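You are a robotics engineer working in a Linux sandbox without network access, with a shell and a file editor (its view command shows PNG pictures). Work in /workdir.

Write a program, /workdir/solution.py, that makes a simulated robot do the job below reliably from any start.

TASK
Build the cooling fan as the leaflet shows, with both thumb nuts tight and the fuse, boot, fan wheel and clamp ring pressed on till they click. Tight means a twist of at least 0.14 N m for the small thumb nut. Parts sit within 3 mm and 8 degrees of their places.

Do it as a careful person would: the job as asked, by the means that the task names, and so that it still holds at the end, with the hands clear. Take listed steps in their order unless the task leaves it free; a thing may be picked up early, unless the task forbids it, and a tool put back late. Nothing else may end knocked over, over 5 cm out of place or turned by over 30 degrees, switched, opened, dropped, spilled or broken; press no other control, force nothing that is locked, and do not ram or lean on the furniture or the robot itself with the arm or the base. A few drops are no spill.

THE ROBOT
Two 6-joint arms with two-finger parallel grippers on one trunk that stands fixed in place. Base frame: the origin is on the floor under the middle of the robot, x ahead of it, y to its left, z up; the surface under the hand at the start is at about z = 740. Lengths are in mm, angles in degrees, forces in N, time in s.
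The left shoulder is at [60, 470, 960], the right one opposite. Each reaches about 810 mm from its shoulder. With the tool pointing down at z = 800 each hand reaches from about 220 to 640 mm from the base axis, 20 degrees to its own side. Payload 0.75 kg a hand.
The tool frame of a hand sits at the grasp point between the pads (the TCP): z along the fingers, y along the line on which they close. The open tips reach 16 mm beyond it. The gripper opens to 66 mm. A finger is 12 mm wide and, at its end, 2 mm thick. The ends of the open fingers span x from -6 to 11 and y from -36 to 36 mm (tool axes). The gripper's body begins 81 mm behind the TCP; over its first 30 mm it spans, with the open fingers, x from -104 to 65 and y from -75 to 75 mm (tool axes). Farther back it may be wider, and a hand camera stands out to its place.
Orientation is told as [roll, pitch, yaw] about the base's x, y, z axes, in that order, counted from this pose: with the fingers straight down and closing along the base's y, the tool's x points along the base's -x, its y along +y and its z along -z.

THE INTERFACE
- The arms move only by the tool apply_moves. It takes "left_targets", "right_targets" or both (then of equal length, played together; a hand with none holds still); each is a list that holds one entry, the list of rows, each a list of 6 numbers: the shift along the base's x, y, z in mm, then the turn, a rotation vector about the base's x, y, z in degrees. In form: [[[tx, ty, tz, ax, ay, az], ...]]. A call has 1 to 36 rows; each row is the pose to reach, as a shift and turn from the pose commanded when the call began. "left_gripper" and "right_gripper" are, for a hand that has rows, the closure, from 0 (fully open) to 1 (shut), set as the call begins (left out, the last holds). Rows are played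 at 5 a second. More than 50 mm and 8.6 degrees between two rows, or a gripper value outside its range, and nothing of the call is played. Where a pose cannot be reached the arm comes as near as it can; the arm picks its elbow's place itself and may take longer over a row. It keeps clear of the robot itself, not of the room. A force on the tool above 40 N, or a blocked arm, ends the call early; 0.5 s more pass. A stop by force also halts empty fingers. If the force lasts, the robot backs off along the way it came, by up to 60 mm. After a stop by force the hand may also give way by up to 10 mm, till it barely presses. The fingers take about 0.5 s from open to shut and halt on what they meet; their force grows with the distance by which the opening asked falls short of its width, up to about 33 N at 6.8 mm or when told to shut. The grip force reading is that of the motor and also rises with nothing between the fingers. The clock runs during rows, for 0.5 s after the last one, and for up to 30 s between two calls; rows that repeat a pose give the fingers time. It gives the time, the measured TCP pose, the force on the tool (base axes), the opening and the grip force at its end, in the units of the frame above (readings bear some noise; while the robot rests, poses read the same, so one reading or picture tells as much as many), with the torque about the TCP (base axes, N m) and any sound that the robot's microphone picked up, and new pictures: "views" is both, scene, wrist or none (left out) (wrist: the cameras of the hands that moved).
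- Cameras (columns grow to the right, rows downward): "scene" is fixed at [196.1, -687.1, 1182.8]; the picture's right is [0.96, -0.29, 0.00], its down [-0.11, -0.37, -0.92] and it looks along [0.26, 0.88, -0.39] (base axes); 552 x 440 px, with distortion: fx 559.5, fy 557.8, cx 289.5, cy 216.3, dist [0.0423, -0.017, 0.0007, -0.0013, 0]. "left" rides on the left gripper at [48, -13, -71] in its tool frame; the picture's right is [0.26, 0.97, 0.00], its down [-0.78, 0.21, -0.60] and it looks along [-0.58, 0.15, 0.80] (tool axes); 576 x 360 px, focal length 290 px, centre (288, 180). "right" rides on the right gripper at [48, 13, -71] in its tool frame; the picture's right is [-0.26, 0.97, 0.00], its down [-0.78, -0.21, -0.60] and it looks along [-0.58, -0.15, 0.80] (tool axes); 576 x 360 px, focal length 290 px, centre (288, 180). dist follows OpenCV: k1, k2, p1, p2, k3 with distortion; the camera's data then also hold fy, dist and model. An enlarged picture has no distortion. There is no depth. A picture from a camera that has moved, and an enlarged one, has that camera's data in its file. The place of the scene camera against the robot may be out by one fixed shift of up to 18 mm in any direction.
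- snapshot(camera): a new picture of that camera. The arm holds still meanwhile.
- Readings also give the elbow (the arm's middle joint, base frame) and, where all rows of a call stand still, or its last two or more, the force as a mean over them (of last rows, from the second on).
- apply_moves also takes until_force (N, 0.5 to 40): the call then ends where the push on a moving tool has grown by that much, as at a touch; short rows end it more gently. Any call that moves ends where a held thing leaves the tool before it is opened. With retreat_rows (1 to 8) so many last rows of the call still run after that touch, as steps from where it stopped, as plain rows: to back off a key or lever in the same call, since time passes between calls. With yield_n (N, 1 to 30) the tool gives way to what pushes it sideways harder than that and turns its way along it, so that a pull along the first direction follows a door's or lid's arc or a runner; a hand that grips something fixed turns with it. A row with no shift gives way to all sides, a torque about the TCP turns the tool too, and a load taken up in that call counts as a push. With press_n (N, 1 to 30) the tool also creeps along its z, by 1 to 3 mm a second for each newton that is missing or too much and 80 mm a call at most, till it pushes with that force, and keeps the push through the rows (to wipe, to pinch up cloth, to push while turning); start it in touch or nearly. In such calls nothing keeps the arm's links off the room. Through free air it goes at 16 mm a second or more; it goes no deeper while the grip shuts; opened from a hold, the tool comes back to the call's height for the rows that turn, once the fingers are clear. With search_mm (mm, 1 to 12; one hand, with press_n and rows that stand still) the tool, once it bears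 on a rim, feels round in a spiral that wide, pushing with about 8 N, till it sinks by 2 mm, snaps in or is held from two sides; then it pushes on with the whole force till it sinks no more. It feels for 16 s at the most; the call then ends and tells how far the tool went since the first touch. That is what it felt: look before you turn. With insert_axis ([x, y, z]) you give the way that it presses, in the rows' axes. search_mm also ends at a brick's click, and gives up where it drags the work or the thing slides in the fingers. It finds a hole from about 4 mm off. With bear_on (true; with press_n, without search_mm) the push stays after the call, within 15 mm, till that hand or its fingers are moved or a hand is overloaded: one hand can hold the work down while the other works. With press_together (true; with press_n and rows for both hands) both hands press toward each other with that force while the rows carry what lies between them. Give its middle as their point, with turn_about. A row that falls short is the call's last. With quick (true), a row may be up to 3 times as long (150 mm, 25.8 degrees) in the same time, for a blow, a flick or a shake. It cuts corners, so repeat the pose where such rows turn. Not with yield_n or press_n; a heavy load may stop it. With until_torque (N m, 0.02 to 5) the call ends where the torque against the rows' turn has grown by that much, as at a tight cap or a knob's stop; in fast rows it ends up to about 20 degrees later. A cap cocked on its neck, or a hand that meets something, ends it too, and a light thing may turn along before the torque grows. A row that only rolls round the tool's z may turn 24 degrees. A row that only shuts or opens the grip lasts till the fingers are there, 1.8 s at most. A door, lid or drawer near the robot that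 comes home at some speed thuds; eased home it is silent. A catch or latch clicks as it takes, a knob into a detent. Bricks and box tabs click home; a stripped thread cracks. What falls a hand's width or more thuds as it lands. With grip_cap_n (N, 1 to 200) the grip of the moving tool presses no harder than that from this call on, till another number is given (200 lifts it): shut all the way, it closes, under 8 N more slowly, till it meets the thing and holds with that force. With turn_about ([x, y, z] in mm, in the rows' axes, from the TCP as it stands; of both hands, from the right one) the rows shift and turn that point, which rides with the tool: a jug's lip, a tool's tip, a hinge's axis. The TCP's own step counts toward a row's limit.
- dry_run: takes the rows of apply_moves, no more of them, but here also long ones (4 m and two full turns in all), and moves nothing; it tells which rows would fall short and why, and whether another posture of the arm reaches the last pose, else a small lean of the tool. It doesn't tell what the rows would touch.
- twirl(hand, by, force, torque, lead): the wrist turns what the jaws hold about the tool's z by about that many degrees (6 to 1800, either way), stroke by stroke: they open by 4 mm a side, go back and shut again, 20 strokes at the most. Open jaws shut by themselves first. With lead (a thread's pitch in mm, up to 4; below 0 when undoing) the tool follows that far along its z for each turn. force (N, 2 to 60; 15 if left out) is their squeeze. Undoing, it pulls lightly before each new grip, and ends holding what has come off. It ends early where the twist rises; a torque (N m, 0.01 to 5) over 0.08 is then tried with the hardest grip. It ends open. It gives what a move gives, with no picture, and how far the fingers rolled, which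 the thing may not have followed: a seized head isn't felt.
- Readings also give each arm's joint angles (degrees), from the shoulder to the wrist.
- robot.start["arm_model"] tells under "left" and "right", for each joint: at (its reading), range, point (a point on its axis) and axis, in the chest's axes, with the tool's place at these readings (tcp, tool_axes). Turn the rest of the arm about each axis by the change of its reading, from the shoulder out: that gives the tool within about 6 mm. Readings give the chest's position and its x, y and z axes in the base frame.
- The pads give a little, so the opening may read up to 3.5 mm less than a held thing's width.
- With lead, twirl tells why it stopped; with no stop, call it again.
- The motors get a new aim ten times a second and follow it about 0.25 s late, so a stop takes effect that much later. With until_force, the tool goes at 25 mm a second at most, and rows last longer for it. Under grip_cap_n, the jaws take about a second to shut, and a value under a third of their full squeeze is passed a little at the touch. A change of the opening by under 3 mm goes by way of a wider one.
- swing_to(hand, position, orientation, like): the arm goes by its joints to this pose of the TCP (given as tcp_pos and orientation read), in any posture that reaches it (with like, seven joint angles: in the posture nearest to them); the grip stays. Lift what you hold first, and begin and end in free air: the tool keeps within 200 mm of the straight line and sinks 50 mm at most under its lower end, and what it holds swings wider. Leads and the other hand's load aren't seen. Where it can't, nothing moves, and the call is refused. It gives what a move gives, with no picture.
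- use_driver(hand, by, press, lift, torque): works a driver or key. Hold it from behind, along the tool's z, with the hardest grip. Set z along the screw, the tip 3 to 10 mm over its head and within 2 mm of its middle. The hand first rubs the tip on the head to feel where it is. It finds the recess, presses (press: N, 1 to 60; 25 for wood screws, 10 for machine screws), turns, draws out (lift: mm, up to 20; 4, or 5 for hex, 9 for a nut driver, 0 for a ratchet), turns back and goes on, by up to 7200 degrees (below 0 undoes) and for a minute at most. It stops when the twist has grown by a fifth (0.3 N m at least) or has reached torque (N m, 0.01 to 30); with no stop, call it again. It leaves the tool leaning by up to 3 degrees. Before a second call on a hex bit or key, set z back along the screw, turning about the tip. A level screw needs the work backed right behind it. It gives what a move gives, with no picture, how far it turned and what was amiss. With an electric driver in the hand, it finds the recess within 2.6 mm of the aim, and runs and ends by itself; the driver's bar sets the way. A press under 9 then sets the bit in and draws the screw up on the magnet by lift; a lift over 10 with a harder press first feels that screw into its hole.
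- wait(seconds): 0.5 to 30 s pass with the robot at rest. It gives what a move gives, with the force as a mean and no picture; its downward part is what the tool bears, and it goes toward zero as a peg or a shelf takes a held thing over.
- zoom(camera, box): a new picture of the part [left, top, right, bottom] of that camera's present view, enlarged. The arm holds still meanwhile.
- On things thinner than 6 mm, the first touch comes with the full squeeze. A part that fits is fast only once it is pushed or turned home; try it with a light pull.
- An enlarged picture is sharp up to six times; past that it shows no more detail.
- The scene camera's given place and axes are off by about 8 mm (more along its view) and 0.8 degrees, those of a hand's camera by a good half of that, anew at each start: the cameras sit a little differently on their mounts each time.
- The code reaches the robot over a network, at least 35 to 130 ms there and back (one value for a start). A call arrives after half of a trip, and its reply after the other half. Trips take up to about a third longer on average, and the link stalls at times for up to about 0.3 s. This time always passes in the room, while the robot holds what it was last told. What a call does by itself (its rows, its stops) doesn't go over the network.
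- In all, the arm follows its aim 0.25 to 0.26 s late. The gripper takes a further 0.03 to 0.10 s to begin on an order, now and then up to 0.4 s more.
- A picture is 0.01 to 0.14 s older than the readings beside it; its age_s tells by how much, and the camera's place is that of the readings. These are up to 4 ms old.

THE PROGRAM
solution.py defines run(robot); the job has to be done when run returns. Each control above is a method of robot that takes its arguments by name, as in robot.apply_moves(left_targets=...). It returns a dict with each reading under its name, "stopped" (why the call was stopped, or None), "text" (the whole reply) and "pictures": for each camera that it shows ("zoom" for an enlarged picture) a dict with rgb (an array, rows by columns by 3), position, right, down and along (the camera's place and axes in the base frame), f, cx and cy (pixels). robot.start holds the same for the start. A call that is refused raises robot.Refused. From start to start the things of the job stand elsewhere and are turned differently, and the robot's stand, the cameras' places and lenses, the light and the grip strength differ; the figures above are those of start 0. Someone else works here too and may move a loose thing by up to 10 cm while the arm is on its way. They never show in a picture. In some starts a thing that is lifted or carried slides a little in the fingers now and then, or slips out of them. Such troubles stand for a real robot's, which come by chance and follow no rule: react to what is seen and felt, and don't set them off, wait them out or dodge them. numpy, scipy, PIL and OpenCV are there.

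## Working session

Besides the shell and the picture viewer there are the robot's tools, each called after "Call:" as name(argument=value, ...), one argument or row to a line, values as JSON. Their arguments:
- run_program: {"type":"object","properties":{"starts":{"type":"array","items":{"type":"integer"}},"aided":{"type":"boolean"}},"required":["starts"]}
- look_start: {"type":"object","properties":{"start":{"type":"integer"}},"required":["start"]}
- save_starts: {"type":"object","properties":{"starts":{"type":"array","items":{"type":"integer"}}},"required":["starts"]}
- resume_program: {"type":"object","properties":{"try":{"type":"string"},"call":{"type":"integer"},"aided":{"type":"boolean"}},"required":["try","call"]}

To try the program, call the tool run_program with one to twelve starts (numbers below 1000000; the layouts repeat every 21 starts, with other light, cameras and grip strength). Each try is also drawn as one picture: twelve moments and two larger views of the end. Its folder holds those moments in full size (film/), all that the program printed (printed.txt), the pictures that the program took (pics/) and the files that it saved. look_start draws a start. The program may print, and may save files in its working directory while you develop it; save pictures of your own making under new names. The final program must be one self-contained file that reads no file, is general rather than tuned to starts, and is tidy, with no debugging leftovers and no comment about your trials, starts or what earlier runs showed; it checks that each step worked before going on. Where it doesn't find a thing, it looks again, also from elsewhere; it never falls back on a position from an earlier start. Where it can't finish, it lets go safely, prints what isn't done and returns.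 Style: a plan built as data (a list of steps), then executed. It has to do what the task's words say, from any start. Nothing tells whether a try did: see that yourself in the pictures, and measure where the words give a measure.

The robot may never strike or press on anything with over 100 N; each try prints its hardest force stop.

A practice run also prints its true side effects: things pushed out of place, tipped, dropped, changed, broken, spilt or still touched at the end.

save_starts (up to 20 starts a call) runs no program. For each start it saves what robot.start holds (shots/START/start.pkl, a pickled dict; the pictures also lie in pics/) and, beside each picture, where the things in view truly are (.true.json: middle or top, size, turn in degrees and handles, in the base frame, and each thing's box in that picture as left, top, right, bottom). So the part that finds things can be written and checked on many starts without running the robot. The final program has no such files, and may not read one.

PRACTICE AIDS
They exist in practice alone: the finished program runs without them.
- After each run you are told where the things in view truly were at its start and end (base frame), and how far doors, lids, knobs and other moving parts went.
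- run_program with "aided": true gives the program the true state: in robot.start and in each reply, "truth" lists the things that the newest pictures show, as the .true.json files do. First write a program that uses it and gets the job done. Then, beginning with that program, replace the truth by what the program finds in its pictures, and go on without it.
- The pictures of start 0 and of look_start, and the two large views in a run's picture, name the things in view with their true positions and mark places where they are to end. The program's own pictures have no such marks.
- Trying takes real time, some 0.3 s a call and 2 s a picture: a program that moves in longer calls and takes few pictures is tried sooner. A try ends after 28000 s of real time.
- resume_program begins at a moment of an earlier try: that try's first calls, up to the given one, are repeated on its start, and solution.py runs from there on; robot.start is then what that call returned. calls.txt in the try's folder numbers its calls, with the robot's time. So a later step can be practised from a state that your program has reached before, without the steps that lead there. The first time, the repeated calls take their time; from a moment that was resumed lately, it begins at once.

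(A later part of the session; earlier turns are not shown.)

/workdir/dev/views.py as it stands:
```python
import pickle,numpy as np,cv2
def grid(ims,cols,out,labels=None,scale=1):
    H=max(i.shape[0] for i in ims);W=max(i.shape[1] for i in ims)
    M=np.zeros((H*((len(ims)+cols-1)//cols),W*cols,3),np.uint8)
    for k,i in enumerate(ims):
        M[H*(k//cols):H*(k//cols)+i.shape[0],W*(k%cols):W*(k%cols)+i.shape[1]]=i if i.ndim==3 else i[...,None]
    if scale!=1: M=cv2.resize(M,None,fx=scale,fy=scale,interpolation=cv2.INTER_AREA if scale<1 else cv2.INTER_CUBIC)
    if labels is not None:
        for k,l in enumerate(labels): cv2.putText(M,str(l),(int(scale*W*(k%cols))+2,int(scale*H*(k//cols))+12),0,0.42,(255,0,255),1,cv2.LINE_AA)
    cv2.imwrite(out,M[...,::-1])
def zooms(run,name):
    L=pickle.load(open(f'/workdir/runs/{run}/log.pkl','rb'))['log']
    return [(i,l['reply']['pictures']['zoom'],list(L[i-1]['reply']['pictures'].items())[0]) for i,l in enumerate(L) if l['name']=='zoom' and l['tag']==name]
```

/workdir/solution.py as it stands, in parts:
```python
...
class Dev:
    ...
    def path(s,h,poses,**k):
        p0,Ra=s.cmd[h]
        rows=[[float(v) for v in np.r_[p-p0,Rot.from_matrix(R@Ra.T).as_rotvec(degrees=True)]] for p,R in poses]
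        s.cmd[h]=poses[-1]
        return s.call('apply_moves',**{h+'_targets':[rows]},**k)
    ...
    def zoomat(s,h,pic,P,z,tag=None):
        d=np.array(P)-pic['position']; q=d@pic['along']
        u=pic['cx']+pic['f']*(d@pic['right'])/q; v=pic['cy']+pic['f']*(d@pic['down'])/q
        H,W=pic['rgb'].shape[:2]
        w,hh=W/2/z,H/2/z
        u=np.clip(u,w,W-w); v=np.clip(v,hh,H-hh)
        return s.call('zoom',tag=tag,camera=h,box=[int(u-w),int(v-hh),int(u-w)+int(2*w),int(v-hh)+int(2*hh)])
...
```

Call:
run_program(
  starts=[0,2],
  aided=true,
)

```text
start 0: the program ran to its end; ended at 73 s after 85 calls; force stops 0; side effects: none; picture: runs/009_start0/film.png
truly, at the start (base frame, mm): rubber grommet middle [341.0, 375.0, 745.0], turned -12.0 degrees; rubber grommet middle [273.0, 372.0, 745.0], turned -56.0 degrees; silver bearing bracket middle [404.0, 267.0, 758.0], turned -134.0 degrees; motor stator middle [570.0, 418.0, 765.0], turned -119.0 degrees; motor rotor middle [619.0, 202.0, 793.0], turned 175.0 degrees; nylon collar middle [487.0, 434.0, 744.0], turned 128.0 degrees; gold bearing bracket middle [406.0, 97.0, 762.0], turned 75.0 degrees; small thumb nut middle [326.0, -149.0, 749.0], turned -47.0 degrees; small thumb nut middle [587.0, -55.0, 761.0], turned -121.0 degrees; red thermal fuse middle [404.0, -228.0, 748.0], turned -15.0 degrees; blue terminal boot middle [613.0, 32.0, 760.0], turned 100.0 degrees; fan wheel middle [511.0, -193.0, 761.0], turned -176.0 degrees; clamp ring middle [300.0, -5.0, 744.0], turned 11.0 degrees; fan bracket middle [512.0, 110.0, 794.0], turned -90.0 degrees; fan job board middle [505.0, 110.0, 752.0], turned -90.0 degrees; fan leaflet middle [753.0, 138.0, 873.0], turned -90.0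 degrees
truly, at the end (base frame, mm): rubber grommet middle [341.0, 375.0, 745.0], turned -12.0 degrees; rubber grommet middle [273.0, 372.0, 745.0], turned -56.0 degrees; silver bearing bracket middle [404.0, 267.0, 758.0], turned -134.0 degrees; motor stator middle [570.0, 418.0, 765.0], turned -119.0 degrees; motor rotor middle [619.0, 202.0, 793.0], turned 175.0 degrees; nylon collar middle [487.0, 434.0, 744.0], turned 128.0 degrees; gold bearing bracket middle [406.0, 97.0, 762.0], turned 75.0 degrees; small thumb nut middle [326.0, -149.0, 749.0], turned -47.0 degrees; small thumb nut middle [587.0, -55.0, 761.0], turned -121.0 degrees; red thermal fuse middle [404.0, -228.0, 748.0], turned -15.0 degrees; blue terminal boot middle [613.0, 32.0, 760.0], turned 100.0 degrees; fan wheel middle [511.0, -193.0, 761.0], turned -176.0 degrees; clamp ring middle [300.0, -5.0, 744.0], turned 11.0 degrees; fan bracket middle [512.0, 110.0, 794.0], turned -90.0 degrees; fan job board middle [505.0, 110.0, 752.0], turned -90.0 degrees; fan leaflet middle [753.0, 138.0, 873.0], turned -90.0 degrees

start 2: the program ran to its end; ended at 56 s after 50 calls; force stops 0; side effects: none; picture: runs/009_start2/film.png
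truly, at the start (base frame, mm): rubber grommet middle [600.0, 209.0, 757.0], turned 4.0 degrees; rubber grommet middle [517.0, 204.0, 757.0], turned 82.0 degrees; silver bearing bracket middle [491.0, 2.0, 758.0], turned 12.0 degrees; motor stator middle [434.0, 81.0, 762.0], turned 85.0 degrees; motor rotor middle [654.0, 262.0, 781.0], turned -177.0 degrees; nylon collar middle [577.0, -184.0, 756.0], turned 27.0 degrees; gold bearing bracket middle [501.0, -71.0, 762.0], turned -105.0 degrees; small thumb nut middle [501.0, -365.0, 749.0], turned -30.0 degrees; small thumb nut middle [414.0, -55.0, 749.0], turned 85.0 degrees; red thermal fuse middle [612.0, -151.0, 760.0], turned 4.0 degrees; blue terminal boot middle [618.0, -345.0, 748.0], turned 157.0 degrees; fan wheel middle [502.0, -285.0, 772.0], turned -1.0 degrees; clamp ring middle [453.0, -172.0, 749.0], turned 86.0 degrees; fan bracket middle [612.0, -40.0, 794.0], turned -90.0 degrees; fan job board middle [605.0, -40.0, 752.0], turned -90.0 degrees
truly, at the end (base frame, mm): rubber grommet middle [600.0, 209.0, 757.0], turned 4.0 degrees; rubber grommet middle [517.0, 204.0, 757.0], turned 82.0 degrees; silver bearing bracket middle [491.0, 2.0, 758.0], turned 12.0 degrees; motor stator middle [434.0, 81.0, 762.0], turned 85.0 degrees; motor rotor middle [654.0, 262.0, 781.0], turned -177.0 degrees; nylon collar middle [577.0, -184.0, 756.0], turned 27.0 degrees; gold bearing bracket middle [501.0, -71.0, 762.0], turned -105.0 degrees; small thumb nut middle [501.0, -365.0, 749.0], turned -30.0 degrees; small thumb nut middle [414.0, -55.0, 749.0], turned 85.0 degrees; red thermal fuse middle [612.0, -151.0, 760.0], turned 4.0 degrees; blue terminal boot middle [618.0, -345.0, 748.0], turned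 157.0 degrees; fan wheel middle [502.0, -285.0, 772.0], turned -1.0 degrees; clamp ring middle [453.0, -172.0, 749.0], turned 86.0 degrees; fan bracket middle [612.0, -40.0, 794.0], turned -90.0 degrees; fan job board middle [605.0, -40.0, 752.0], turned -90.0 degrees; fan leaflet middle [874.0, 7.0, 873.0], turned -89.0 degrees
```

```bash
cd /workdir; cat runs/009_start*/out.txt
```

```text
[ 2.2  0.9 -2.9] [ 0.5 -4.6 -1.2] [ 0.4  0.6  1.3] [ 0.2  0.7  2.2] [-1.5  0.3 -1.6] [ 1.2 -0.1 -0.0] [-1.4 -0.2 -2.0]
[  2.7   1.2  14.9] [ 0.9  2.1  2.9] [-2.7 -1.4 -3.1] [-0.1  0.1 -1.2] [ 1.1  0.1  1.5] [-0.4  0.4  0.6] [-0.2 -1.9  0.3]
[ 2.5  1.7 -2.3] [-0.5 -3.0 -1.2] [ 0.6  0.4  2.6] [ 0.6  1.1  3.2] [ 0.1  0.6  1.7] [-0.5 -0.9  0.5] [-0.5 -0.5  0.2]
[ 3.4 -0.3 -1.3] [ 0.0 -1.6 -0.5] [-0.4 -0.9  0.7] [ 1.4 -0.1  3.2] [-0.8  0.1  0.9] [-0.3  0.2  0.7] [-0.4 -0.4  0.7]
[  3.7   1.0  15.4] [ 0.4  1.4  3.8] [-2.1 -1.2 -1.8] [-0.4 -0.2 -0.5] [ 0.4 -0.0  0.1] [ 0.6 -0.3  0.7] [ 0.6 -0.2  0.5]
[ 4.2  0.4 -0.6] [ 0.7 -2.9  1.4] [-1.8  0.1 -0.3] [-1.3  0.9  0.4] [ 1.0  0.7  1.6] [ 1.0 -0.1  1.4] [-0.5 -0.9  0.3]
[ 3.1 -0.2 14.9] [-0.3  1.4  2.2] [-0.5  0.8  1.5] [-0.5 -1.1  0.5] [-0.8 -0.2 -2.8] [ 1.0  0.7 -0.4] [-0.3 -0.2 -1.1]
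[ 3.3 -0.7 -0.4] [-0.5  0.4 -0.3] [-0.2  0.0  1.1] [ 0.7  0.3  2.8] [-0.1 -0.5  1.6] [-1.4  0.3  0.7] [ 0.7  0.5  0.2]
[ 2.2 -2.2 11.3] [ 0.9 -0.1  1.5] [ 0.4  0.0  0.5] [-1.5  0.4 -1.1] [ 0.3  0.4 -0.4] [ 0.1 -0.2 -0.7] [-0.1 -0.1 -1.4]
[ 3.5 -1.8 -0.7] [-1.5 -0.7 -1.4] [ 2.4  1.6  5.0] [-2.1 -0.7 -1.1] [-1.5  0.4 -0.2] [ 0.2  0.6  0.9] [ 1.7  0.6  1.7]
[ 3.1  4.4 -0.7] [-0.2 -8.0  1.4] [-0.4  1.5  0.1] [-0.3  0.9  0.3] [ 1.4 -0.7  1.3] [ 0.1 -0.6  0.5] [-2.6  0.3 -2.2]
[ 1.6 -2.3  0.0] [-0.7 -0.3 -1.1] [ 1.3  0.7  3.0] [-0.1 -0.7  2.3] [-0.2  0.9  1.4] [-0.5  0.6  1.1] [-0.2  0.5  1.7]
wig 6.5 1 [-0.2  0.2 -0.1  0.3  1.5 -0.2] [548.1, -33.6, 896.6] [-4.3, -3.3, 0.3]
wig 7.4 2 [-0.1  0.2 -0.1  0.1  1.4 -0.2] [548.7, -33.8, 896.4] [-6.0, -4.7, 0.2]
wig 8.4 3 [-0.1  0.2 -0.2  0.1  1.6 -0.1] [548.2, -34.1, 896.0] [-5.5, -4.7, 1.2]
wig 9.4 4 [-0.1  0.2 -0.2  0.0  1.6 -0.3] [548.5, -34.2, 895.9] [-1.7, -2.0, 2.1]
wig 10.4 5 [-0.1  0.3 -0.2  0.2  1.7 -0.2] [547.8, -34.2, 895.7] [-4.1, -4.1, 1.0]
wig 11.4 6 [-0.1  0.3 -0.3  0.1  2.0  0.1] [547.5, -34.6, 894.4] [-5.7, -5.0, -0.1]
wig 12.4 7 [-0.1  0.4 -0.3  0.1  2.2 -0.2] [547.3, -35.0, 894.1] [-3.7, -3.5, 0.4]
wig 13.4 8 [-0.1  0.4 -0.4  0.0  2.5  0.2] [546.9, -35.3, 893.9] [-5.7, -5.5, 0.2]
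wig 14.4 7 [-0.1  0.4 -0.4  0.2  2.2 -0.1] [547.5, -34.6, 894.3] [-5.0, -3.9, 0.0]
wig 15.4 6 [-0.1  0.5 -0.4  0.3  2.3 -0.3] [547.1, -34.3, 893.8] [-7.5, -7.3, -0.9]
wig 16.4 5 [-0.1  0.5 -0.5  0.2  2.1 -0.5] [547.7, -34.1, 894.1] [-6.4, -5.3, -0.1]
wig 17.4 4 [-0.1  0.5 -0.5  0.2  2.0 -0.0] [547.9, -34.0, 894.3] [-6.9, -5.4, -0.6]
wig 18.4 3 [-0.1  0.5 -0.5  0.1  1.5  0.2] [548.8, -32.8, 895.2] [1.8, 1.1, 1.4]
wig 19.4 2 [-0.1  0.5 -0.5  0.1  1.7 -0.2] [548.4, -33.1, 894.7] [-1.5, -1.7, 0.4]
wig 20.4 1 [-0.1  0.5 -0.5  0.2  1.1 -0.1] [549.5, -31.9, 895.7] [1.3, 0.6, 1.3]
wig 21.4 0 [-0.1  0.5 -0.5  0.3  1.2 -0.3] [549.2, -31.9, 895.4] [1.1, 0.5, 0.5]
hold 22.8 1 [-0.1  0.5 -0.4  0.3  1.1 -0.3] [549.3, -31.7, 895.4] [0.7, 1.1, 1.4]
hold 24.2 2 [-0.1  0.5 -0.3  0.3  0.9 -0.4] [549.2, -31.9, 894.6] [0.5, 0.4, 0.5]
hold 25.5 3 [-0.1  0.6 -0.3  0.2  1.7 -0.4] [547.6, -33.6, 892.9] [-6.3, -5.5, -0.6]
hold 26.9 4 [-0.1  0.6 -0.3  0.2  1.8 -0.3] [547.7, -33.6, 893.0] [-2.3, -2.5, 0.7]
hold 28.3 5 [-0.1  0.6 -0.3  0.2  1.7 -0.3] [547.7, -33.5, 892.9] [1.3, 1.0, 0.4]
hold 29.9 6 [-0.1  0.6 -0.3  0.2  1.9 -0.3] [547.3, -33.8, 892.4] [-3.8, -2.7, -0.1]
hold 31.3 7 [-0.1  0.6 -0.3  0.2  2.0 -0.3] [547.0, -34.2, 892.2] [0.9, 0.5, 1.1]
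hold 32.7 8 [-0.1  0.6 -0.3  0.2  2.0 -0.3] [546.9, -34.2, 892.0] [2.0, 1.0, 1.4]
hold 34.1 7 [-0.1  0.6 -0.3  0.2  2.0 -0.3] [546.8, -34.3, 891.7] [1.9, 1.1, 0.5]
hold 35.4 6 [-0.1  0.6 -0.3  0.2  2.0 -0.3] [546.8, -34.2, 891.7] [-2.6, -3.3, 0.1]
hold 36.8 5 [-0.1  0.6 -0.3  0.2  2.0 -0.3] [546.8, -34.2, 891.7] [-2.7, -2.9, -0.4]
hold 38.2 4 [-0.1  0.6 -0.3  0.1  2.0 -0.3] [547.1, -34.2, 891.9] [-4.2, -4.1, 0.0]
hold 39.6 3 [-0.1  0.7 -0.4  0.1  2.0 -0.3] [547.2, -34.1, 892.0] [-4.3, -3.6, 0.4]
hold 41.0 2 [-0.1  0.7 -0.4  0.1  1.2 -0.3] [548.8, -32.6, 893.3] [2.8, 2.0, 0.8]
hold 42.4 1 [-0.1  0.7 -0.4  0.1  1.2 -0.3] [548.7, -32.6, 893.2] [0.0, 1.0, 0.7]
hold 43.8 0 [-0.1  0.7 -0.4  0.1  1.2 -0.3] [548.7, -32.6, 893.1] [-3.8, -3.2, -0.8]
yield 44.6 1 [-0.1  0.7 -0.4  0.1  1.2 -0.3] [548.6, -32.6, 893.1] [2.0, 1.8, 0.9]
yield 45.4 2 [-0.1  0.7 -0.4  0.1  1.2 -0.3] [548.6, -32.6, 893.0] [1.4, 1.9, 0.7]
yield 46.1 3 [-0.1  0.7 -0.4  0.1  1.5 -0.3] [547.8, -33.1, 892.3] [-2.5, -2.5, 0.2]
yield 46.9 4 [-0.1  0.7 -0.4  0.1  1.6 -0.3] [547.8, -33.1, 892.3] [0.8, -0.1, 0.7]
yield 47.7 5 [-0.1  0.7 -0.3  0.1  1.6 -0.3] [547.7, -33.1, 892.2] [0.5, 1.7, -0.5]
yield 48.5 6 [-0.1  0.7 -0.3  0.1  1.7 -0.3] [547.4, -33.4, 891.8] [1.6, 1.6, -0.6]
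yield 49.3 7 [-0.1  0.7 -0.3  0.1  1.7 -0.3] [547.6, -33.3, 891.8] [2.3, 1.2, 0.4]
yield 50.1 8 [-0.1  0.7 -0.3  0.1  1.9 -0.3] [547.2, -33.6, 891.4] [1.9, 1.4, 0.0]
yield 50.9 7 [-0.1  0.7 -0.3  0.1  1.9 -0.3] [547.1, -33.7, 891.3] [1.4, 2.4, 1.0]
yield 51.6 6 [-0.1  0.7 -0.3  0.1  2.1 -0.3] [546.6, -34.3, 890.8] [-1.9, -2.8, -0.3]
yield 52.5 5 [-0.0  0.7 -0.3  0.0  2.0 -0.3] [546.8, -34.2, 890.9] [-0.2, -0.2, 0.1]
yield 53.3 4 [-0.0  0.7 -0.3  0.0  2.0 -0.3] [546.9, -34.2, 891.0] [-2.7, -3.0, 0.6]
yield 54.1 3 [-0.0  0.7 -0.3  0.0  1.4 -0.3] [548.2, -32.9, 892.2] [2.4, 2.2, 1.5]
yield 54.9 2 [-0.0  0.7 -0.3  0.0  1.4 -0.3] [548.2, -32.9, 892.1] [2.6, 3.0, 0.3]
yield 55.6 1 [-0.0  0.7 -0.3  0.0  1.4 -0.3] [548.2, -32.9, 892.1] [-1.0, -1.6, 1.1]
yield 56.4 0 [-0.0  0.7 -0.3  0.0  1.4 -0.3] [548.2, -32.8, 892.1] [-2.5, -1.6, -0.2]
```

```bash
cd /workdir; mkdir -p src
cat > src/10_geom.py <<'E'
import itertools
from dataclasses import dataclass, field, replace

import cv2
import numpy as np
from scipy.spatial import ConvexHull
from scipy.spatial.transform import Rotation

# ---------------------------------------------------------------------------
# Poses: 4 x 4 matrices, in mm and degrees
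# ---------------------------------------------------------------------------

UP = np.array([0.0, 0.0, 1.0])


def unit(v):
    v = np.asarray(v, float)
    return v / (np.linalg.norm(v, axis=-1, keepdims=True) + 1e-12)


def norm(v):
    return float(np.linalg.norm(v))


def wrap(angle, period=360.0):
    return (angle + period / 2) % period - period / 2


def heading(v):
    return float(np.degrees(np.arctan2(v[1], v[0])))


def angle_between(a, b):
    return float(np.degrees(np.arccos(np.clip(unit(a) @ unit(b), -1, 1))))


def shift(x, y=None, z=None):
    pose = np.eye(4)
    pose[:3, 3] = x if y is None else (x, y, z)
    return pose


def turn(x, y=None, z=None):
    """The pose that turns by a rotation vector."""
    pose = np.eye(4)
    pose[:3, :3] = cv2.Rodrigues(np.radians(np.array(x if y is None else (x, y, z), float)))[0]
    return pose


def rotvec(pose):
    return Rotation.from_matrix(pose[:3, :3]).as_rotvec(degrees=True)


def inv(pose):
    out = np.eye(4)
    out[:3, :3] = pose[:3, :3].T
    out[:3, 3] = -pose[:3, 3] @ pose[:3, :3]
    return out


def apply(pose, points):
    return np.asarray(points, float) @ pose[:3, :3].T + pose[:3, 3]


def placed(pose, position):
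    out = pose.copy()
    out[:3, 3] = position
    return out


def nudged(pose, step):
    """The pose shifted by step[:3] and turned about its own origin by step[3:]."""
    return placed(turn(step[3:]) @ pose, pose[:3, 3] + step[:3])


def difference(goal, pose):
    """The step that nudges pose into goal."""
    return np.r_[goal[:3, 3] - pose[:3, 3], rotvec(goal @ inv(pose))]


def swing(a, b):
    """The smallest turn that takes direction a to direction b."""
    axis = np.cross(a, b)
    return turn(unit(axis if norm(axis) > 1e-9 else np.cross(a, [0.6, 0.8, 0.0])) * angle_between(a, b))


def tilt_of(pose):
    return angle_between(pose[:3, 2], UP)


E
cat > src/20_shape.py <<'E'
# ---------------------------------------------------------------------------
# Solid models, built from upright tubes and convex blocks
# ---------------------------------------------------------------------------

@dataclass
class Piece:
    """An edge row is: point, tangent, the two face normals, rounding, length."""
    edges: np.ndarray
    skin: np.ndarray = field(default_factory=lambda: np.zeros((0, 6)))
    colour: str = ""
    tube: tuple = None
    planes: np.ndarray = None
    slack: float = 0.15


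def edge_rows(points, tangents, first, second, rounding, length):
    rows = np.zeros((len(points), 14))
    rows[:, :3], rows[:, 3:6], rows[:, 6:9], rows[:, 9:12] = points, tangents, first, second
    rows[:, 12], rows[:, 13] = rounding, length
    return rows


def spread(a, b, step):
    """Evenly spaced points between a and b, and their spacing."""
    a, b = np.asarray(a, float), np.asarray(b, float)
    count = max(1, int(norm(b - a) / step + 0.37))
    return a + np.multiply.outer((np.arange(count) + 0.5) / count, b - a), norm(b - a) / count


def line(a, b, first=(0, 0, 0), second=(0, 0, 0), rounding=0.0, step=1.0):
    """A straight edge; without face normals it shows from every side."""
    points, length = spread(a, b, step)
    tangent = unit(np.subtract(b, a))
    if np.cross(first, second) @ tangent < 0:
        tangent = -tangent
    return edge_rows(points, tangent, first, second, rounding, length)


def spokes(radius, step):
    count = max(10, int(2 * np.pi * radius / step))
    angles = np.arange(count) * 2 * np.pi / count
    return np.c_[np.cos(angles), np.sin(angles), np.zeros(count)]


def circle(at, radius, z, first, second, rounding, step):
    """A round edge; the face normals are given as (outward, upward)."""
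    out = spokes(radius + rounding, step)
    first, second = (unit(out * n[0] + UP * n[1]) for n in (first, second))
    return edge_rows(out * radius + (*at, z), unit(np.cross(first, second)), first, second,
                     rounding, 2 * np.pi * (radius + rounding) / len(out))


def tube(radius, low, high, colour, at=(0, 0), bore=0.0, mouth=(0, 0), rounding=(0, 0), step=1.0):
    """An upright cylinder; mouth is the bore's chamfer, at the foot and at the top."""
    ends = (*at, low + rounding[0]), (*at, high - rounding[1])
    edges = [line(*ends, rounding=radius, step=step), line(*ends[::-1], rounding=radius, step=step)]
    out = spokes(radius, 3 * step)
    skin = [np.c_[out * radius + (*at, z), out] for z in spread(low, high, 3 * step)[0]]
    for z, side, chamfer, corner in zip((low, high), (-1, 1), mouth, rounding):
        edges.append(circle(at, radius - corner, z - side * corner, (1, 0), (0, side), corner, step))
        if bore:
            edges.append(circle(at, bore + chamfer, z, (-0.01, side), (0, side), 0, step))
        for r in spread(bore + chamfer, radius, 3 * step)[0]:
            out = spokes(r, 3 * step)
            skin.append(np.c_[out * r + (*at, z), out * 0 + UP * side])
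    return Piece(np.vstack(edges), np.vstack(skin), colour, tube=(*at, radius, bore, low, high),
                 slack=0.15 + 0.3 * max(rounding))


def block(xs, ys, zs, colour, rounding=0.0, step=1.0):
    spans, axes = np.sort(np.array([xs, ys, zs], float)), np.eye(3)
    core = spans + (rounding, -rounding)
    edges, skin, planes = [], [], []
    for i, j, k in ((0, 1, 2), (1, 2, 0), (2, 0, 1)):
        for a, b in itertools.product((0, 1), repeat=2):
            foot = axes[j] * core[j, a] + axes[k] * core[k, b]
            edges.append(line(foot + axes[i] * core[i, 0], foot + axes[i] * core[i, 1],
                              axes[j] * (2 * a - 1), axes[k] * (2 * b - 1), rounding, step))
        face = np.array([axes[j] * u + axes[k] * v for u in spread(*spans[j], 3 * step)[0]
                         for v in spread(*spans[k], 3 * step)[0]])
        for a in (0, 1):
            normal = axes[i] * (2 * a - 1)
            planes.append([*normal, -spans[i, a] * (2 * a - 1)])
            skin.append(np.c_[face + axes[i] * spans[i, a], face * 0 + normal])
    return Piece(np.vstack(edges), np.vstack(skin), colour, planes=np.array(planes), slack=0.15 + 0.3 * rounding)


def hull(corners):
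    """A convex solid that only hides and blocks things."""
    planes = ConvexHull(np.array(corners, float)).equations
    return Piece(np.zeros((0, 14)), planes=planes[np.unique(planes.round(3), axis=0, return_index=True)[1]])


class Shape:
    def __init__(self, *pieces):
        self.pieces = pieces
        self.tubes = np.array([(*p.tube, p.slack) for p in pieces if p.tube]).reshape(-1, 7)
        self.hulls = [p for p in pieces if p.planes is not None]
        self.edges = np.vstack([p.edges for p in pieces])
        skin = np.vstack([p.skin for p in pieces])
        outside = self.distance(skin[:, :3] + 0.3 * skin[:, 3:]) > 0
        self.skin = skin[outside]
        self.colours = np.concatenate([[p.colour] * len(p.skin) for p in pieces])[outside]
        rims = self.edges[:, :3] + unit(self.edges[:, 6:9] + self.edges[:, 9:12]) * self.edges[:, 12:13]
        self.cloud = np.vstack([self.skin[:, :3], rims[::2]])

    def distance(self, points):
        """Roughly how far points lie outside the solid."""
        best = np.full(points.shape[:-1], 1e3)
        for x, y, radius, bore, low, high, _ in self.tubes:
            r, z = np.hypot(points[..., 0] - x, points[..., 1] - y), points[..., 2]
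            wall = np.maximum(r - radius, bore - r) if bore else r - radius
            best = np.minimum(best, np.maximum(wall, np.maximum(low - z, z - high)))
        for piece in self.hulls:
            sides = piece.planes[:, :3] @ points.reshape(-1, 3).T + piece.planes[:, 3:]
            best = np.minimum(best, sides.max(0).reshape(best.shape))
        return best

    def hides(self, points, eye):
        """Which points the solid hides from the eye."""
        rays = eye - points + 1e-7
        hidden = np.zeros(len(points), bool)
        if len(self.tubes):
            x, y, radius, bore, low, high, slack = self.tubes.T[:, :, None]
            px, py = points[:, 0] - x, points[:, 1] - y
            a, b, c = rays[:, 0] ** 2 + rays[:, 1] ** 2, px * rays[:, 0] + py * rays[:, 1], px * px + py * py
            root = np.sqrt(np.maximum(b * b - a * (c - (radius - slack) ** 2), 0))
            foot, top = (low + slack - points[:, 2]) / rays[:, 2], (high - slack - points[:, 2]) / rays[:, 2]
            enter = np.maximum(np.maximum((-b - root) / a, np.minimum(foot, top)), 0)
            leave = np.minimum(np.minimum((-b + root) / a, np.maximum(foot, top)), 1)
            widest = np.maximum(c + enter * (2 * b + a * enter), c + leave * (2 * b + a * leave))
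            hidden |= ((enter < leave) & (widest > bore ** 2)).any(0)
        for piece in self.hulls:
            rate = piece.planes[:, :3] @ rays.T + 1e-9
            cross = -(piece.planes[:, :3] @ points.T + piece.planes[:, 3:] + piece.slack) / rate
            enter = np.where(rate < 0, cross, 0).max(0, initial=0)
            hidden |= enter < np.where(rate > 0, cross, 1).min(0, initial=1)
        return hidden

    def outline(self, eye, stride=1):
        """The edges as seen from the eye: points, tangents, lengths, which are contours, which show."""
        edges = self.edges[::stride]
        view = unit(eye - edges[:, :3])
        tangents, first, second = edges[:, 3:6], edges[:, 6:9], edges[:, 9:12]
        front = ((first * view).sum(1) > 0) | ~first.any(1)
        back = (second * view).sum(1) > 0
        contour = front != back
        sideways = unit(np.cross(tangents, view)) * np.where(front, 1, -1)[:, None]
        points = edges[:, :3] + np.where(contour[:, None], sideways, unit(first + second)) * edges[:, 12:13]
        shows = front | back
        shows[shows] = ~self.hides(points[shows], eye)
        return points, tangents, edges[:, 13] * stride, contour, shows


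E
cat > src/40_vision.py <<'E'
# ---------------------------------------------------------------------------
# Fitting the models to the edges in pictures
# ---------------------------------------------------------------------------

TONE = (100 * np.log(np.arange(256) + 45.0)).astype(np.float32)


class Picture:
    """A picture, with the pose of its camera and the solids that may hide things in it."""

    def __init__(self, raw, camera, screens=()):
        self.rgb = np.ascontiguousarray(raw["rgb"], np.uint8)
        self.focal = float(raw["f"])
        self.centre = np.array([raw["cx"], raw["cy"]], float) - 0.5
        self.size = np.array(self.rgb.shape[1::-1])
        self.camera = camera
        self.screens = list(screens)
        self.tone = cv2.GaussianBlur(TONE[self.rgb], (0, 0), 0.8)
        self.fields = {}

    @property
    def eye(self):
        return self.camera[:3, 3]

    def project(self, points):
        local = apply(inv(self.camera), points)
        return local[..., :2] / np.maximum(local[..., 2:], 1e-3) * self.focal + self.centre

    def scale(self, point):
        """Pixels per mm at a point."""
        return self.focal / max((point - self.eye) @ self.camera[:3, 2], 20.0)

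    def rays(self, pixels):
        flat = (np.asarray(pixels, float) - self.centre) / self.focal
        return flat @ self.camera[:3, :2].T + self.camera[:3, 2]

    def on_level(self, pixels, z):
        rays = self.rays(pixels)
        return self.eye + rays * (z - self.eye[2]) / np.minimum(rays[..., 2:], -1e-3)

    def holds(self, pixels, margin=3):
        return ((pixels > margin) & (pixels < self.size - 1 - margin)).all(-1)

    def shows(self, points, screens=()):
        """Which points are in the picture and behind no screen."""
        shows = self.holds(self.project(points))
        for shape, pose in [*self.screens, *screens]:
            back = inv(pose)
            shows[shows] = ~shape.hides(apply(back, points[shows]), apply(back, self.eye))
        return shows

    def colours(self, points):
        pixels = np.clip(self.project(points).round().astype(int), 0, self.size - 1)
        return self.rgb[pixels[:, 1], pixels[:, 0]].astype(float)

    def edge_field(self, shrink):
        """Edge strength times the doubled and fourfold edge direction, in a shrunk copy."""
        if shrink not in self.fields:
            small = cv2.resize(self.tone, None, fx=1 / shrink, fy=1 / shrink, interpolation=cv2.INTER_AREA)
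            small = small - 0.7 * cv2.GaussianBlur(small, (0, 0), 2.5)
            gx, gy = (cv2.Scharr(small, cv2.CV_32F, *order) / 32 for order in ((1, 0), (0, 1)))
            cos, sin = (gx * gx - gy * gy).sum(2), (2 * gx * gy).sum(2)
            power = np.hypot(cos, sin) + 1e-6
            strength = power / (power + max(1.5, 8 * np.percentile(power[::3, ::3], 40)))
            cos, sin = cos / power, sin / power
            layers = np.dstack([cos, sin, 0.6 * (cos * cos - sin * sin), 1.2 * cos * sin]) * strength[..., None]
            self.fields[shrink] = cv2.GaussianBlur(layers.astype(np.float32), (0, 0), 0.9)
        return self.fields[shrink]


@dataclass
class Trace:
    """The visible edge points of a model in one picture."""
    index: np.ndarray
    points: np.ndarray
    pixels: np.ndarray
    normals: np.ndarray
    spans: np.ndarray
    contour: np.ndarray
    share: float


def trace(shape, pose, picture, screens=(), stride=1, screened=True):
    points, tangents, lengths, contour, shows = shape.outline(apply(inv(pose), picture.eye), stride)
    whole = max(lengths[shows].sum(), 1e-6)
    if screened:
        shows[shows] = picture.shows(apply(pose, points[shows]), screens)
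    points, steps = points[shows], tangents[shows] * lengths[shows, None]
    pixels = picture.project(apply(pose, points))
    along = (picture.project(apply(pose, points + 0.1 * steps)) - pixels) * 10
    return Trace(np.flatnonzero(shows), points, pixels, unit(along[:, ::-1] * (1, -1)),
                 np.linalg.norm(along, axis=1), contour[shows], lengths[shows].sum() / whole)


def edges_near(picture, drawn, reach, keep=4):
    """For each traced point, the offsets and strengths of the clearest edges along its normal."""
    offsets = np.arange(-reach - 2, reach + 3, dtype=np.float32)
    along = drawn.normals[:, ::-1] * (1, -1) * np.clip(drawn.spans, 2, 12)[:, None]
    grid = (drawn.pixels[None, :, None] + drawn.normals[None, :, None] * offsets[:, None]
            + along[None, :, None] * np.linspace(-0.4, 0.4, 5)[:, None, None, None]).astype(np.float32)
    strips = cv2.remap(picture.tone, grid.reshape(-1, len(offsets), 2), None, cv2.INTER_LINEAR,
                       borderMode=cv2.BORDER_REPLICATE).reshape(5, -1, len(offsets), 3)
    profile = strips.mean(0)
    slope = np.linalg.norm(profile[:, 2:] - profile[:, :-2], axis=2) / 2
    skew = np.linalg.norm(strips[4] - strips[0], axis=2)[:, 2:-2] / (0.8 * np.linalg.norm(along, axis=1)[:, None] + 1e-6)
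    before, peak, after = slope[:, :-2], slope[:, 1:-1], slope[:, 2:]
    floor = max(1.6, 3.0 * np.percentile(slope, 25)) if reach > 5 else 2.0
    strength = np.where((peak >= before) & (peak > after), peak ** 2 / (peak ** 2 + floor ** 2 + 3 * skew ** 2), 0)
    strength *= (peak / (peak.max(1, keepdims=True) + 1e-6)) ** 0.3
    where = offsets[2:-2] + np.clip(0.5 * (after - before) / np.maximum(2 * peak - before - after, 1e-6), -1, 1)
    best = np.argsort(-strength, axis=1)[:, :keep]
    return np.take_along_axis(where, best, 1), np.take_along_axis(strength, best, 1)


def pixel_rates(picture, pose, drawn):
    """How far each traced point has moved along its normal, and its rate for a nudge of the pose."""
    points = apply(pose, drawn.points)
    local = apply(inv(picture.camera), points)
    flat = local[:, :2] / local[:, 2:]
    pull = np.c_[drawn.normals, -(drawn.normals * flat).sum(1)] * picture.focal / local[:, 2:] @ picture.camera[:3, :3].T
    moved = ((flat * picture.focal + picture.centre - drawn.pixels) * drawn.normals).sum(1)
    return moved, np.c_[pull, np.radians(np.cross(points - pose[:3, 3], pull))]


def sureness(mm, degrees, axes=None):
    """The information matrix of a pose that is known to within so many mm and degrees."""
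    information = np.diag(1 / np.r_[np.ones(3) * mm, np.ones(3) * degrees] ** 2)
    if axes is None:
        return information
    both = np.kron(np.eye(2), axes[:3, :3])
    return both @ information @ both.T


@dataclass
class Fit:
    """A fitted pose: score is the share of the visible edges that were found, share that of the edges in view."""
    pose: np.ndarray
    score: float = 0.0
    share: float = 0.0
    information: np.ndarray = None


def refine(shape, pose, pictures, prior, slop=2.0, screens=(), anchor=None, stride=1):
    """Pull the model onto the edges within about slop mm; prior tells how well anchor is known."""
    anchor = pose if anchor is None else anchor
    fit = Fit(pose, information=prior)
    for blur in (slop, max(slop / 3, 0.25), 0.12):
        views = []
        for picture in pictures:
            drawn = trace(shape, pose, picture, screens, stride)
            if len(drawn.points) >= 6:
                scale = picture.scale(apply(pose, drawn.points.mean(0)))
                reach = int(np.clip(2 * blur * scale, 4, 48))
                views.append((picture, drawn, scale, *edges_near(picture, drawn, reach)))
        if not views:
            return Fit(pose, information=prior)
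        for ease in (0.8, 0.6, 0.45, 0.33, 0.25):
            information, pull = prior.copy(), prior @ difference(anchor, pose)
            found = total = 1e-9
            for picture, drawn, scale, where, strength in views:
                moved, rates = pixel_rates(picture, pose, drawn)
                noise = np.hypot(0.6, 0.1 * scale)
                misses = where - moved[:, None]
                odds = strength ** 2 * np.exp(-0.5 * misses ** 2 / (noise ** 2 + (blur * ease * scale) ** 2))
                worth = np.minimum(drawn.spans / 6, 1) * np.where(drawn.contour, 1, 0.5)
                weights = worth * odds.sum(1) / (odds.sum(1) + 0.15) / noise ** 2
                information += (rates.T * weights) @ rates
                pull += (rates.T * weights) @ ((odds * misses).sum(1) / (odds.sum(1) + 1e-9))
                found += worth @ (strength * np.exp(-0.5 * (misses / np.hypot(1.0, 0.25 * scale)) ** 2)).max(1)
                total += worth.sum()
            pose = nudged(pose, np.linalg.solve(information, pull))
        fit = Fit(pose, found / max(total, 2.0), max(view[1].share for view in views), information)
    return fit


def slide(shape, poses, picture, reach, grain, screens=(), stride=1, screened=True):
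    """Slide each pose across the picture by up to reach mm to where its edges match best.

    The match is made at about grain mm a pixel. Gives (match, pose) pairs, the best first.
    """
    results = []
    scale = picture.scale(poses[0][:3, 3])
    shrink = 2 ** (max(0, round(2 * np.log2(scale * grain))) / 2)
    layers = picture.edge_field(shrink)
    margin = int(reach * scale / shrink) + 2
    for pose in poses:
        drawn = trace(shape, pose, picture, screens, stride, screened)
        near = picture.holds(drawn.pixels, -margin * shrink)
        if near.sum() < 6:
            continue
        cells = ((drawn.pixels[near] + 0.5) / shrink).astype(int)
        low, high = cells.min(0), cells.max(0) + 1
        angle = 2 * np.arctan2(drawn.normals[near, 1], drawn.normals[near, 0])
        worth = (drawn.spans * np.where(drawn.contour, 1, 0.6))[near]
        stamp = np.zeros((*(high - low)[::-1], 4), np.float32)
        np.add.at(stamp, tuple((cells - low).T[::-1]),
                  np.c_[np.cos(angle), np.sin(angle), np.cos(2 * angle), np.sin(2 * angle)] * worth[:, None] / worth.sum())
        window = cv2.warpAffine(layers, np.c_[np.eye(2), margin - low], tuple(map(int, high - low + 2 * margin)),
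                                flags=cv2.INTER_NEAREST)
        _, match, _, best = cv2.minMaxLoc(cv2.matchTemplate(window, stamp, cv2.TM_CCORR))
        step = (np.array(best) - margin) * shrink / picture.scale(apply(pose, drawn.points[near].mean(0)))
        results.append((match, shift(picture.camera[:3, :2] @ step) @ pose))
    return sorted(results, key=lambda result: -result[0])


E
cat > dev/lib.py <<'E'
import glob,sys,pickle,time,os
sys.path.insert(0,'/workdir/dev')
import types
_m=types.ModuleType('sol'); sys.modules['sol']=_m
for _f in sorted(glob.glob('/workdir/src/*.py')): exec(compile(open(_f).read(),_f,'exec'),_m.__dict__)
globals().update({k:v for k,v in _m.__dict__.items() if not k.startswith('__')})
from views import grid,zooms
np.set_printoptions(precision=2,suppress=True,linewidth=200)
def rawcam(raw):
    T=np.eye(4); M=np.array([raw['right'],raw['down'],raw['along']]).T
    U,_,V=np.linalg.svd(M); T[:3,:3]=U@V; T[:3,3]=raw['position']; return T
def draw(pic,items,crop=None,up=1,gamma=1):
    im=(255*(pic.rgb/255.)**gamma).astype(np.uint8)
    if up!=1: im=cv2.resize(im,None,fx=up,fy=up,interpolation=cv2.INTER_CUBIC)
    px=None
    for it in items:
        sh,pose=it[:2]; col=it[2] if len(it)>2 else (255,0,255)
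        d=trace(sh,pose,pic,it[3] if len(it)>3 else ())
        P=(d.pixels+.5)*up-.5
        if px is None and len(P): px=P
        for p in P: cv2.circle(im,(int(p[0]*16),int(p[1]*16)),10,col,-1,cv2.LINE_AA,4)
    if crop and px is not None:
        c=((px.min(0)+px.max(0))/2); im=cv2.getRectSubPix(im,crop,(float(int(c[0]))+.5,float(int(c[1]))+.5))
    return im
def fitparams(make,P,free,views,prior,rounds=4,slop=1.0,pri=3.0,verbose=True):
    """views: list of [pose,[pictures]]"""
    P=dict(P)
    for it in range(rounds):
        sl=max(slop*0.55**it,.2)
        S=make(**P); D=[make(**{**P,k:P[k]+1e-5}) for k in free]
        n=len(free); H=np.eye(n)/pri**2; g=np.zeros(n); sc=[]
        for v in views:
            f=refine(S,v[0],v[1],prior,slop=max(sl,.5)); v[0]=f.pose; sc.append(f.score)
            A=np.zeros((6+n,6+n)); A[:6,:6]=prior; b=np.zeros(6+n)
            for pic in v[1]:
                d=trace(S,v[0],pic)
                if len(d.points)<6: continue
                s=pic.scale(apply(v[0],d.points.mean(0))); wh,st=edges_near(pic,d,int(np.clip(3*sl*s,4,40)))
                _,J=pixel_rates(pic,v[0],d); eye=apply(inv(v[0]),pic.eye)
                K=np.array([((Dk.outline(eye)[0][d.index]-d.points)@v[0][:3,:3].T*J[:,:3]).sum(1)/1e-5 for Dk in D]).T
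                J=np.c_[J,K]; noise=np.hypot(.6,.1*s)
                o=st**2*np.exp(-.5*wh**2/(noise**2+(sl*s)**2)); w=np.minimum(d.spans/6,1)*np.where(d.contour,1,.5)*o.sum(1)/(o.sum(1)+.15)/noise**2
                A+=(J.T*w)@J; b+=(J.T*w)@((o*wh).sum(1)/(o.sum(1)+1e-9))
            M=A[6:,:6]@np.linalg.inv(A[:6,:6]); H+=A[6:,6:]-M@A[:6,6:]; g+=b[6:]-M@b[:6]
        dp=np.linalg.solve(H,g)
        for k,x in zip(free,dp): P[k]+=x
    sd=np.sqrt(np.diag(np.linalg.inv(H)))
    if verbose: print('scores',np.array(sc)); print(', '.join('%s=%.2f(%.2f)'%(k,P[k],s) for k,s in zip(free,sd)))
    return P
def runlog(run): return pickle.load(open(f'/workdir/runs/{run}/log.pkl','rb'))
E
python3 - <<'E'
import sys; sys.path.insert(0,'/workdir/dev')
from lib import *
# mean finger picture over the starts
ims=[]
for h in('left','right'):
    A=np.array([pickle.load(open(f'/workdir/shots/{s}/start.pkl','rb'))['pictures'][h]['rgb'] for s in range(40)])
    m=(255*(np.median(A,0)/255)**.6).astype(np.uint8); m=cv2.resize(m,None,fx=1.5,fy=1.5,interpolation=cv2.INTER_CUBIC)
    ims.append(m)
L=runlog('005_start8')['log']
for i in (7,8):
    m=(255*(L[i]['reply']['pictures']['left']['rgb']/255)**.6).astype(np.uint8); ims.append(cv2.resize(m,None,fx=1.5,fy=1.5,interpolation=cv2.INTER_CUBIC))
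grid(ims,2,'/tmp/a.png')
E
```

```text
(no output)
```

View /tmp/a.png

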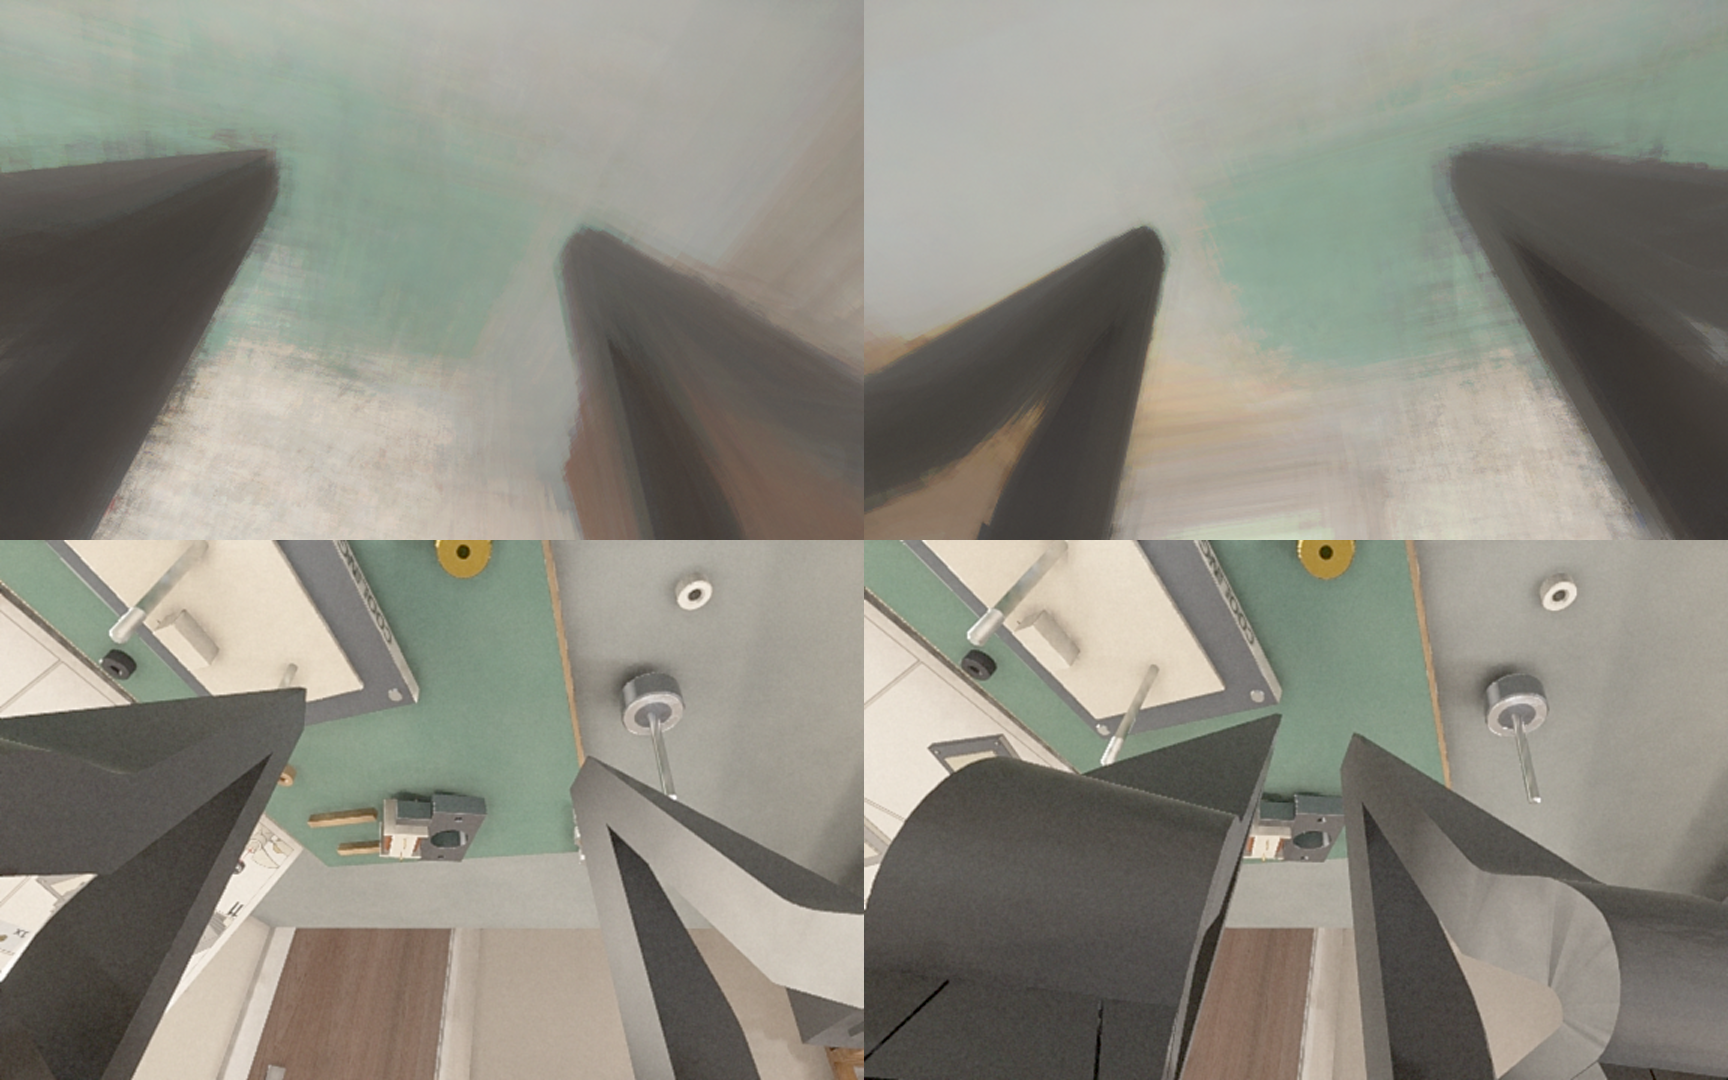

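```bash
cd /workdir; cat > dev/geo1.py <<'E'
from lib import *
def fixture(hb=12,px0=-46,px1=46,py=55,hp=14,sx=-12,sy=32,sr=2.4,zt=70,tr=2.5,top=85,bx0=20,bx1=30,by=12,bz=28,cx=56,cy=66,cr=3.5,ch=13,tc=1.0,r0=.5):
    P=[block((-65,65),(-75,75),(0,hb),'slate',r0,step=3),block((px0,px1),(-py,py),(hb-2,hp),'cream',step=2),block((bx0,bx1),(-by,by),(hp-1,bz),'cream',step=2)]
    for s in(-1,1):
        P+=[tube(sr,hp,zt,'steel',(sx,s*sy),step=2),tube(tr,zt,top,'steel',(sx,s*sy),rounding=(0,tc))]
        for t in(-1,1): P.append(tube(cr,hb-2,ch,'steel',(t*cx,s*cy),step=2))
    return Shape(*P)
def getviews(run,name,S,posef,reach=25,grain=.7,wide=True):
    T=runlog(run)['start']['truth']; V=[]
    for i,z,(h,w) in zooms(run,name):
        pz=Picture(z,rawcam(z)); pw=Picture(w,rawcam(z))
        ts=[t for t in T if t['name']==name]; t=min(ts,key=lambda t:norm(pz.project(np.array(t['centre']))-[288,180]))
        ps=posef(t); ps=ps if isinstance(ps,list) else [ps]
        r=slide(S,ps,pz,reach,grain)
        fs=[refine(S,p,[pz,pw] if wide else [pz],sureness(8,5),slop=3 if t['size'][0]>50 else 1) for m,p in r[:4]]
        f=max(fs,key=lambda f:f.score)
        V.append([f.pose,[pz,pw] if wide else [pz],ps[0],i])
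    return V
if __name__=='__main__':
    import inspect
    P={k:v.default for k,v in inspect.signature(fixture).parameters.items()}
    V=getviews('007_start0','fan bracket',fixture(),lambda t:shift(t['centre'][0],t['centre'][1],752))
    P=fitparams(fixture,P,[k for k in P if k not in('top',)],V,sureness(20,10),rounds=7,slop=3)
    for v in V: print(difference(v[0],v[2]))
    S=fixture(**P)
    grid([draw(v[1][0],[(S,v[0])]) for v in V],3,'/tmp/a.png')
E
cd dev; time python3 geo1.py
```

```text
scores [0.79 0.81 0.77 0.75 0.82]
hb=12.75(0.13), px0=-42.14(0.05), px1=50.26(0.05), py=54.99(0.04), hp=16.27(0.09), sx=-11.90(0.05), sy=32.05(0.03), sr=2.19(0.02), zt=67.86(0.16), tr=1.13(0.03), bx0=20.21(0.07), bx1=34.17(0.08), by=11.62(0.06), bz=30.25(0.12), cx=56.00(0.06), cy=65.81(0.07), cr=3.54(0.04), ch=13.94(0.11), tc=1.43(0.30), r0=1.82(0.18)
[-4.15 -0.15  4.29 -0.5  -0.03 -2.02]
[-8.72 -1.96  1.44  0.48  0.75 -1.67]
[-2.49  1.89  3.79  0.54 -0.9  -1.09]
[ 2.1   1.67  5.49 -0.63 -1.19 -1.49]
[ 3.04 -0.36  4.65 -1.52 -1.25 -1.78]
real	0m6.117s
user	0m6.036s
sys	0m0.288s
```

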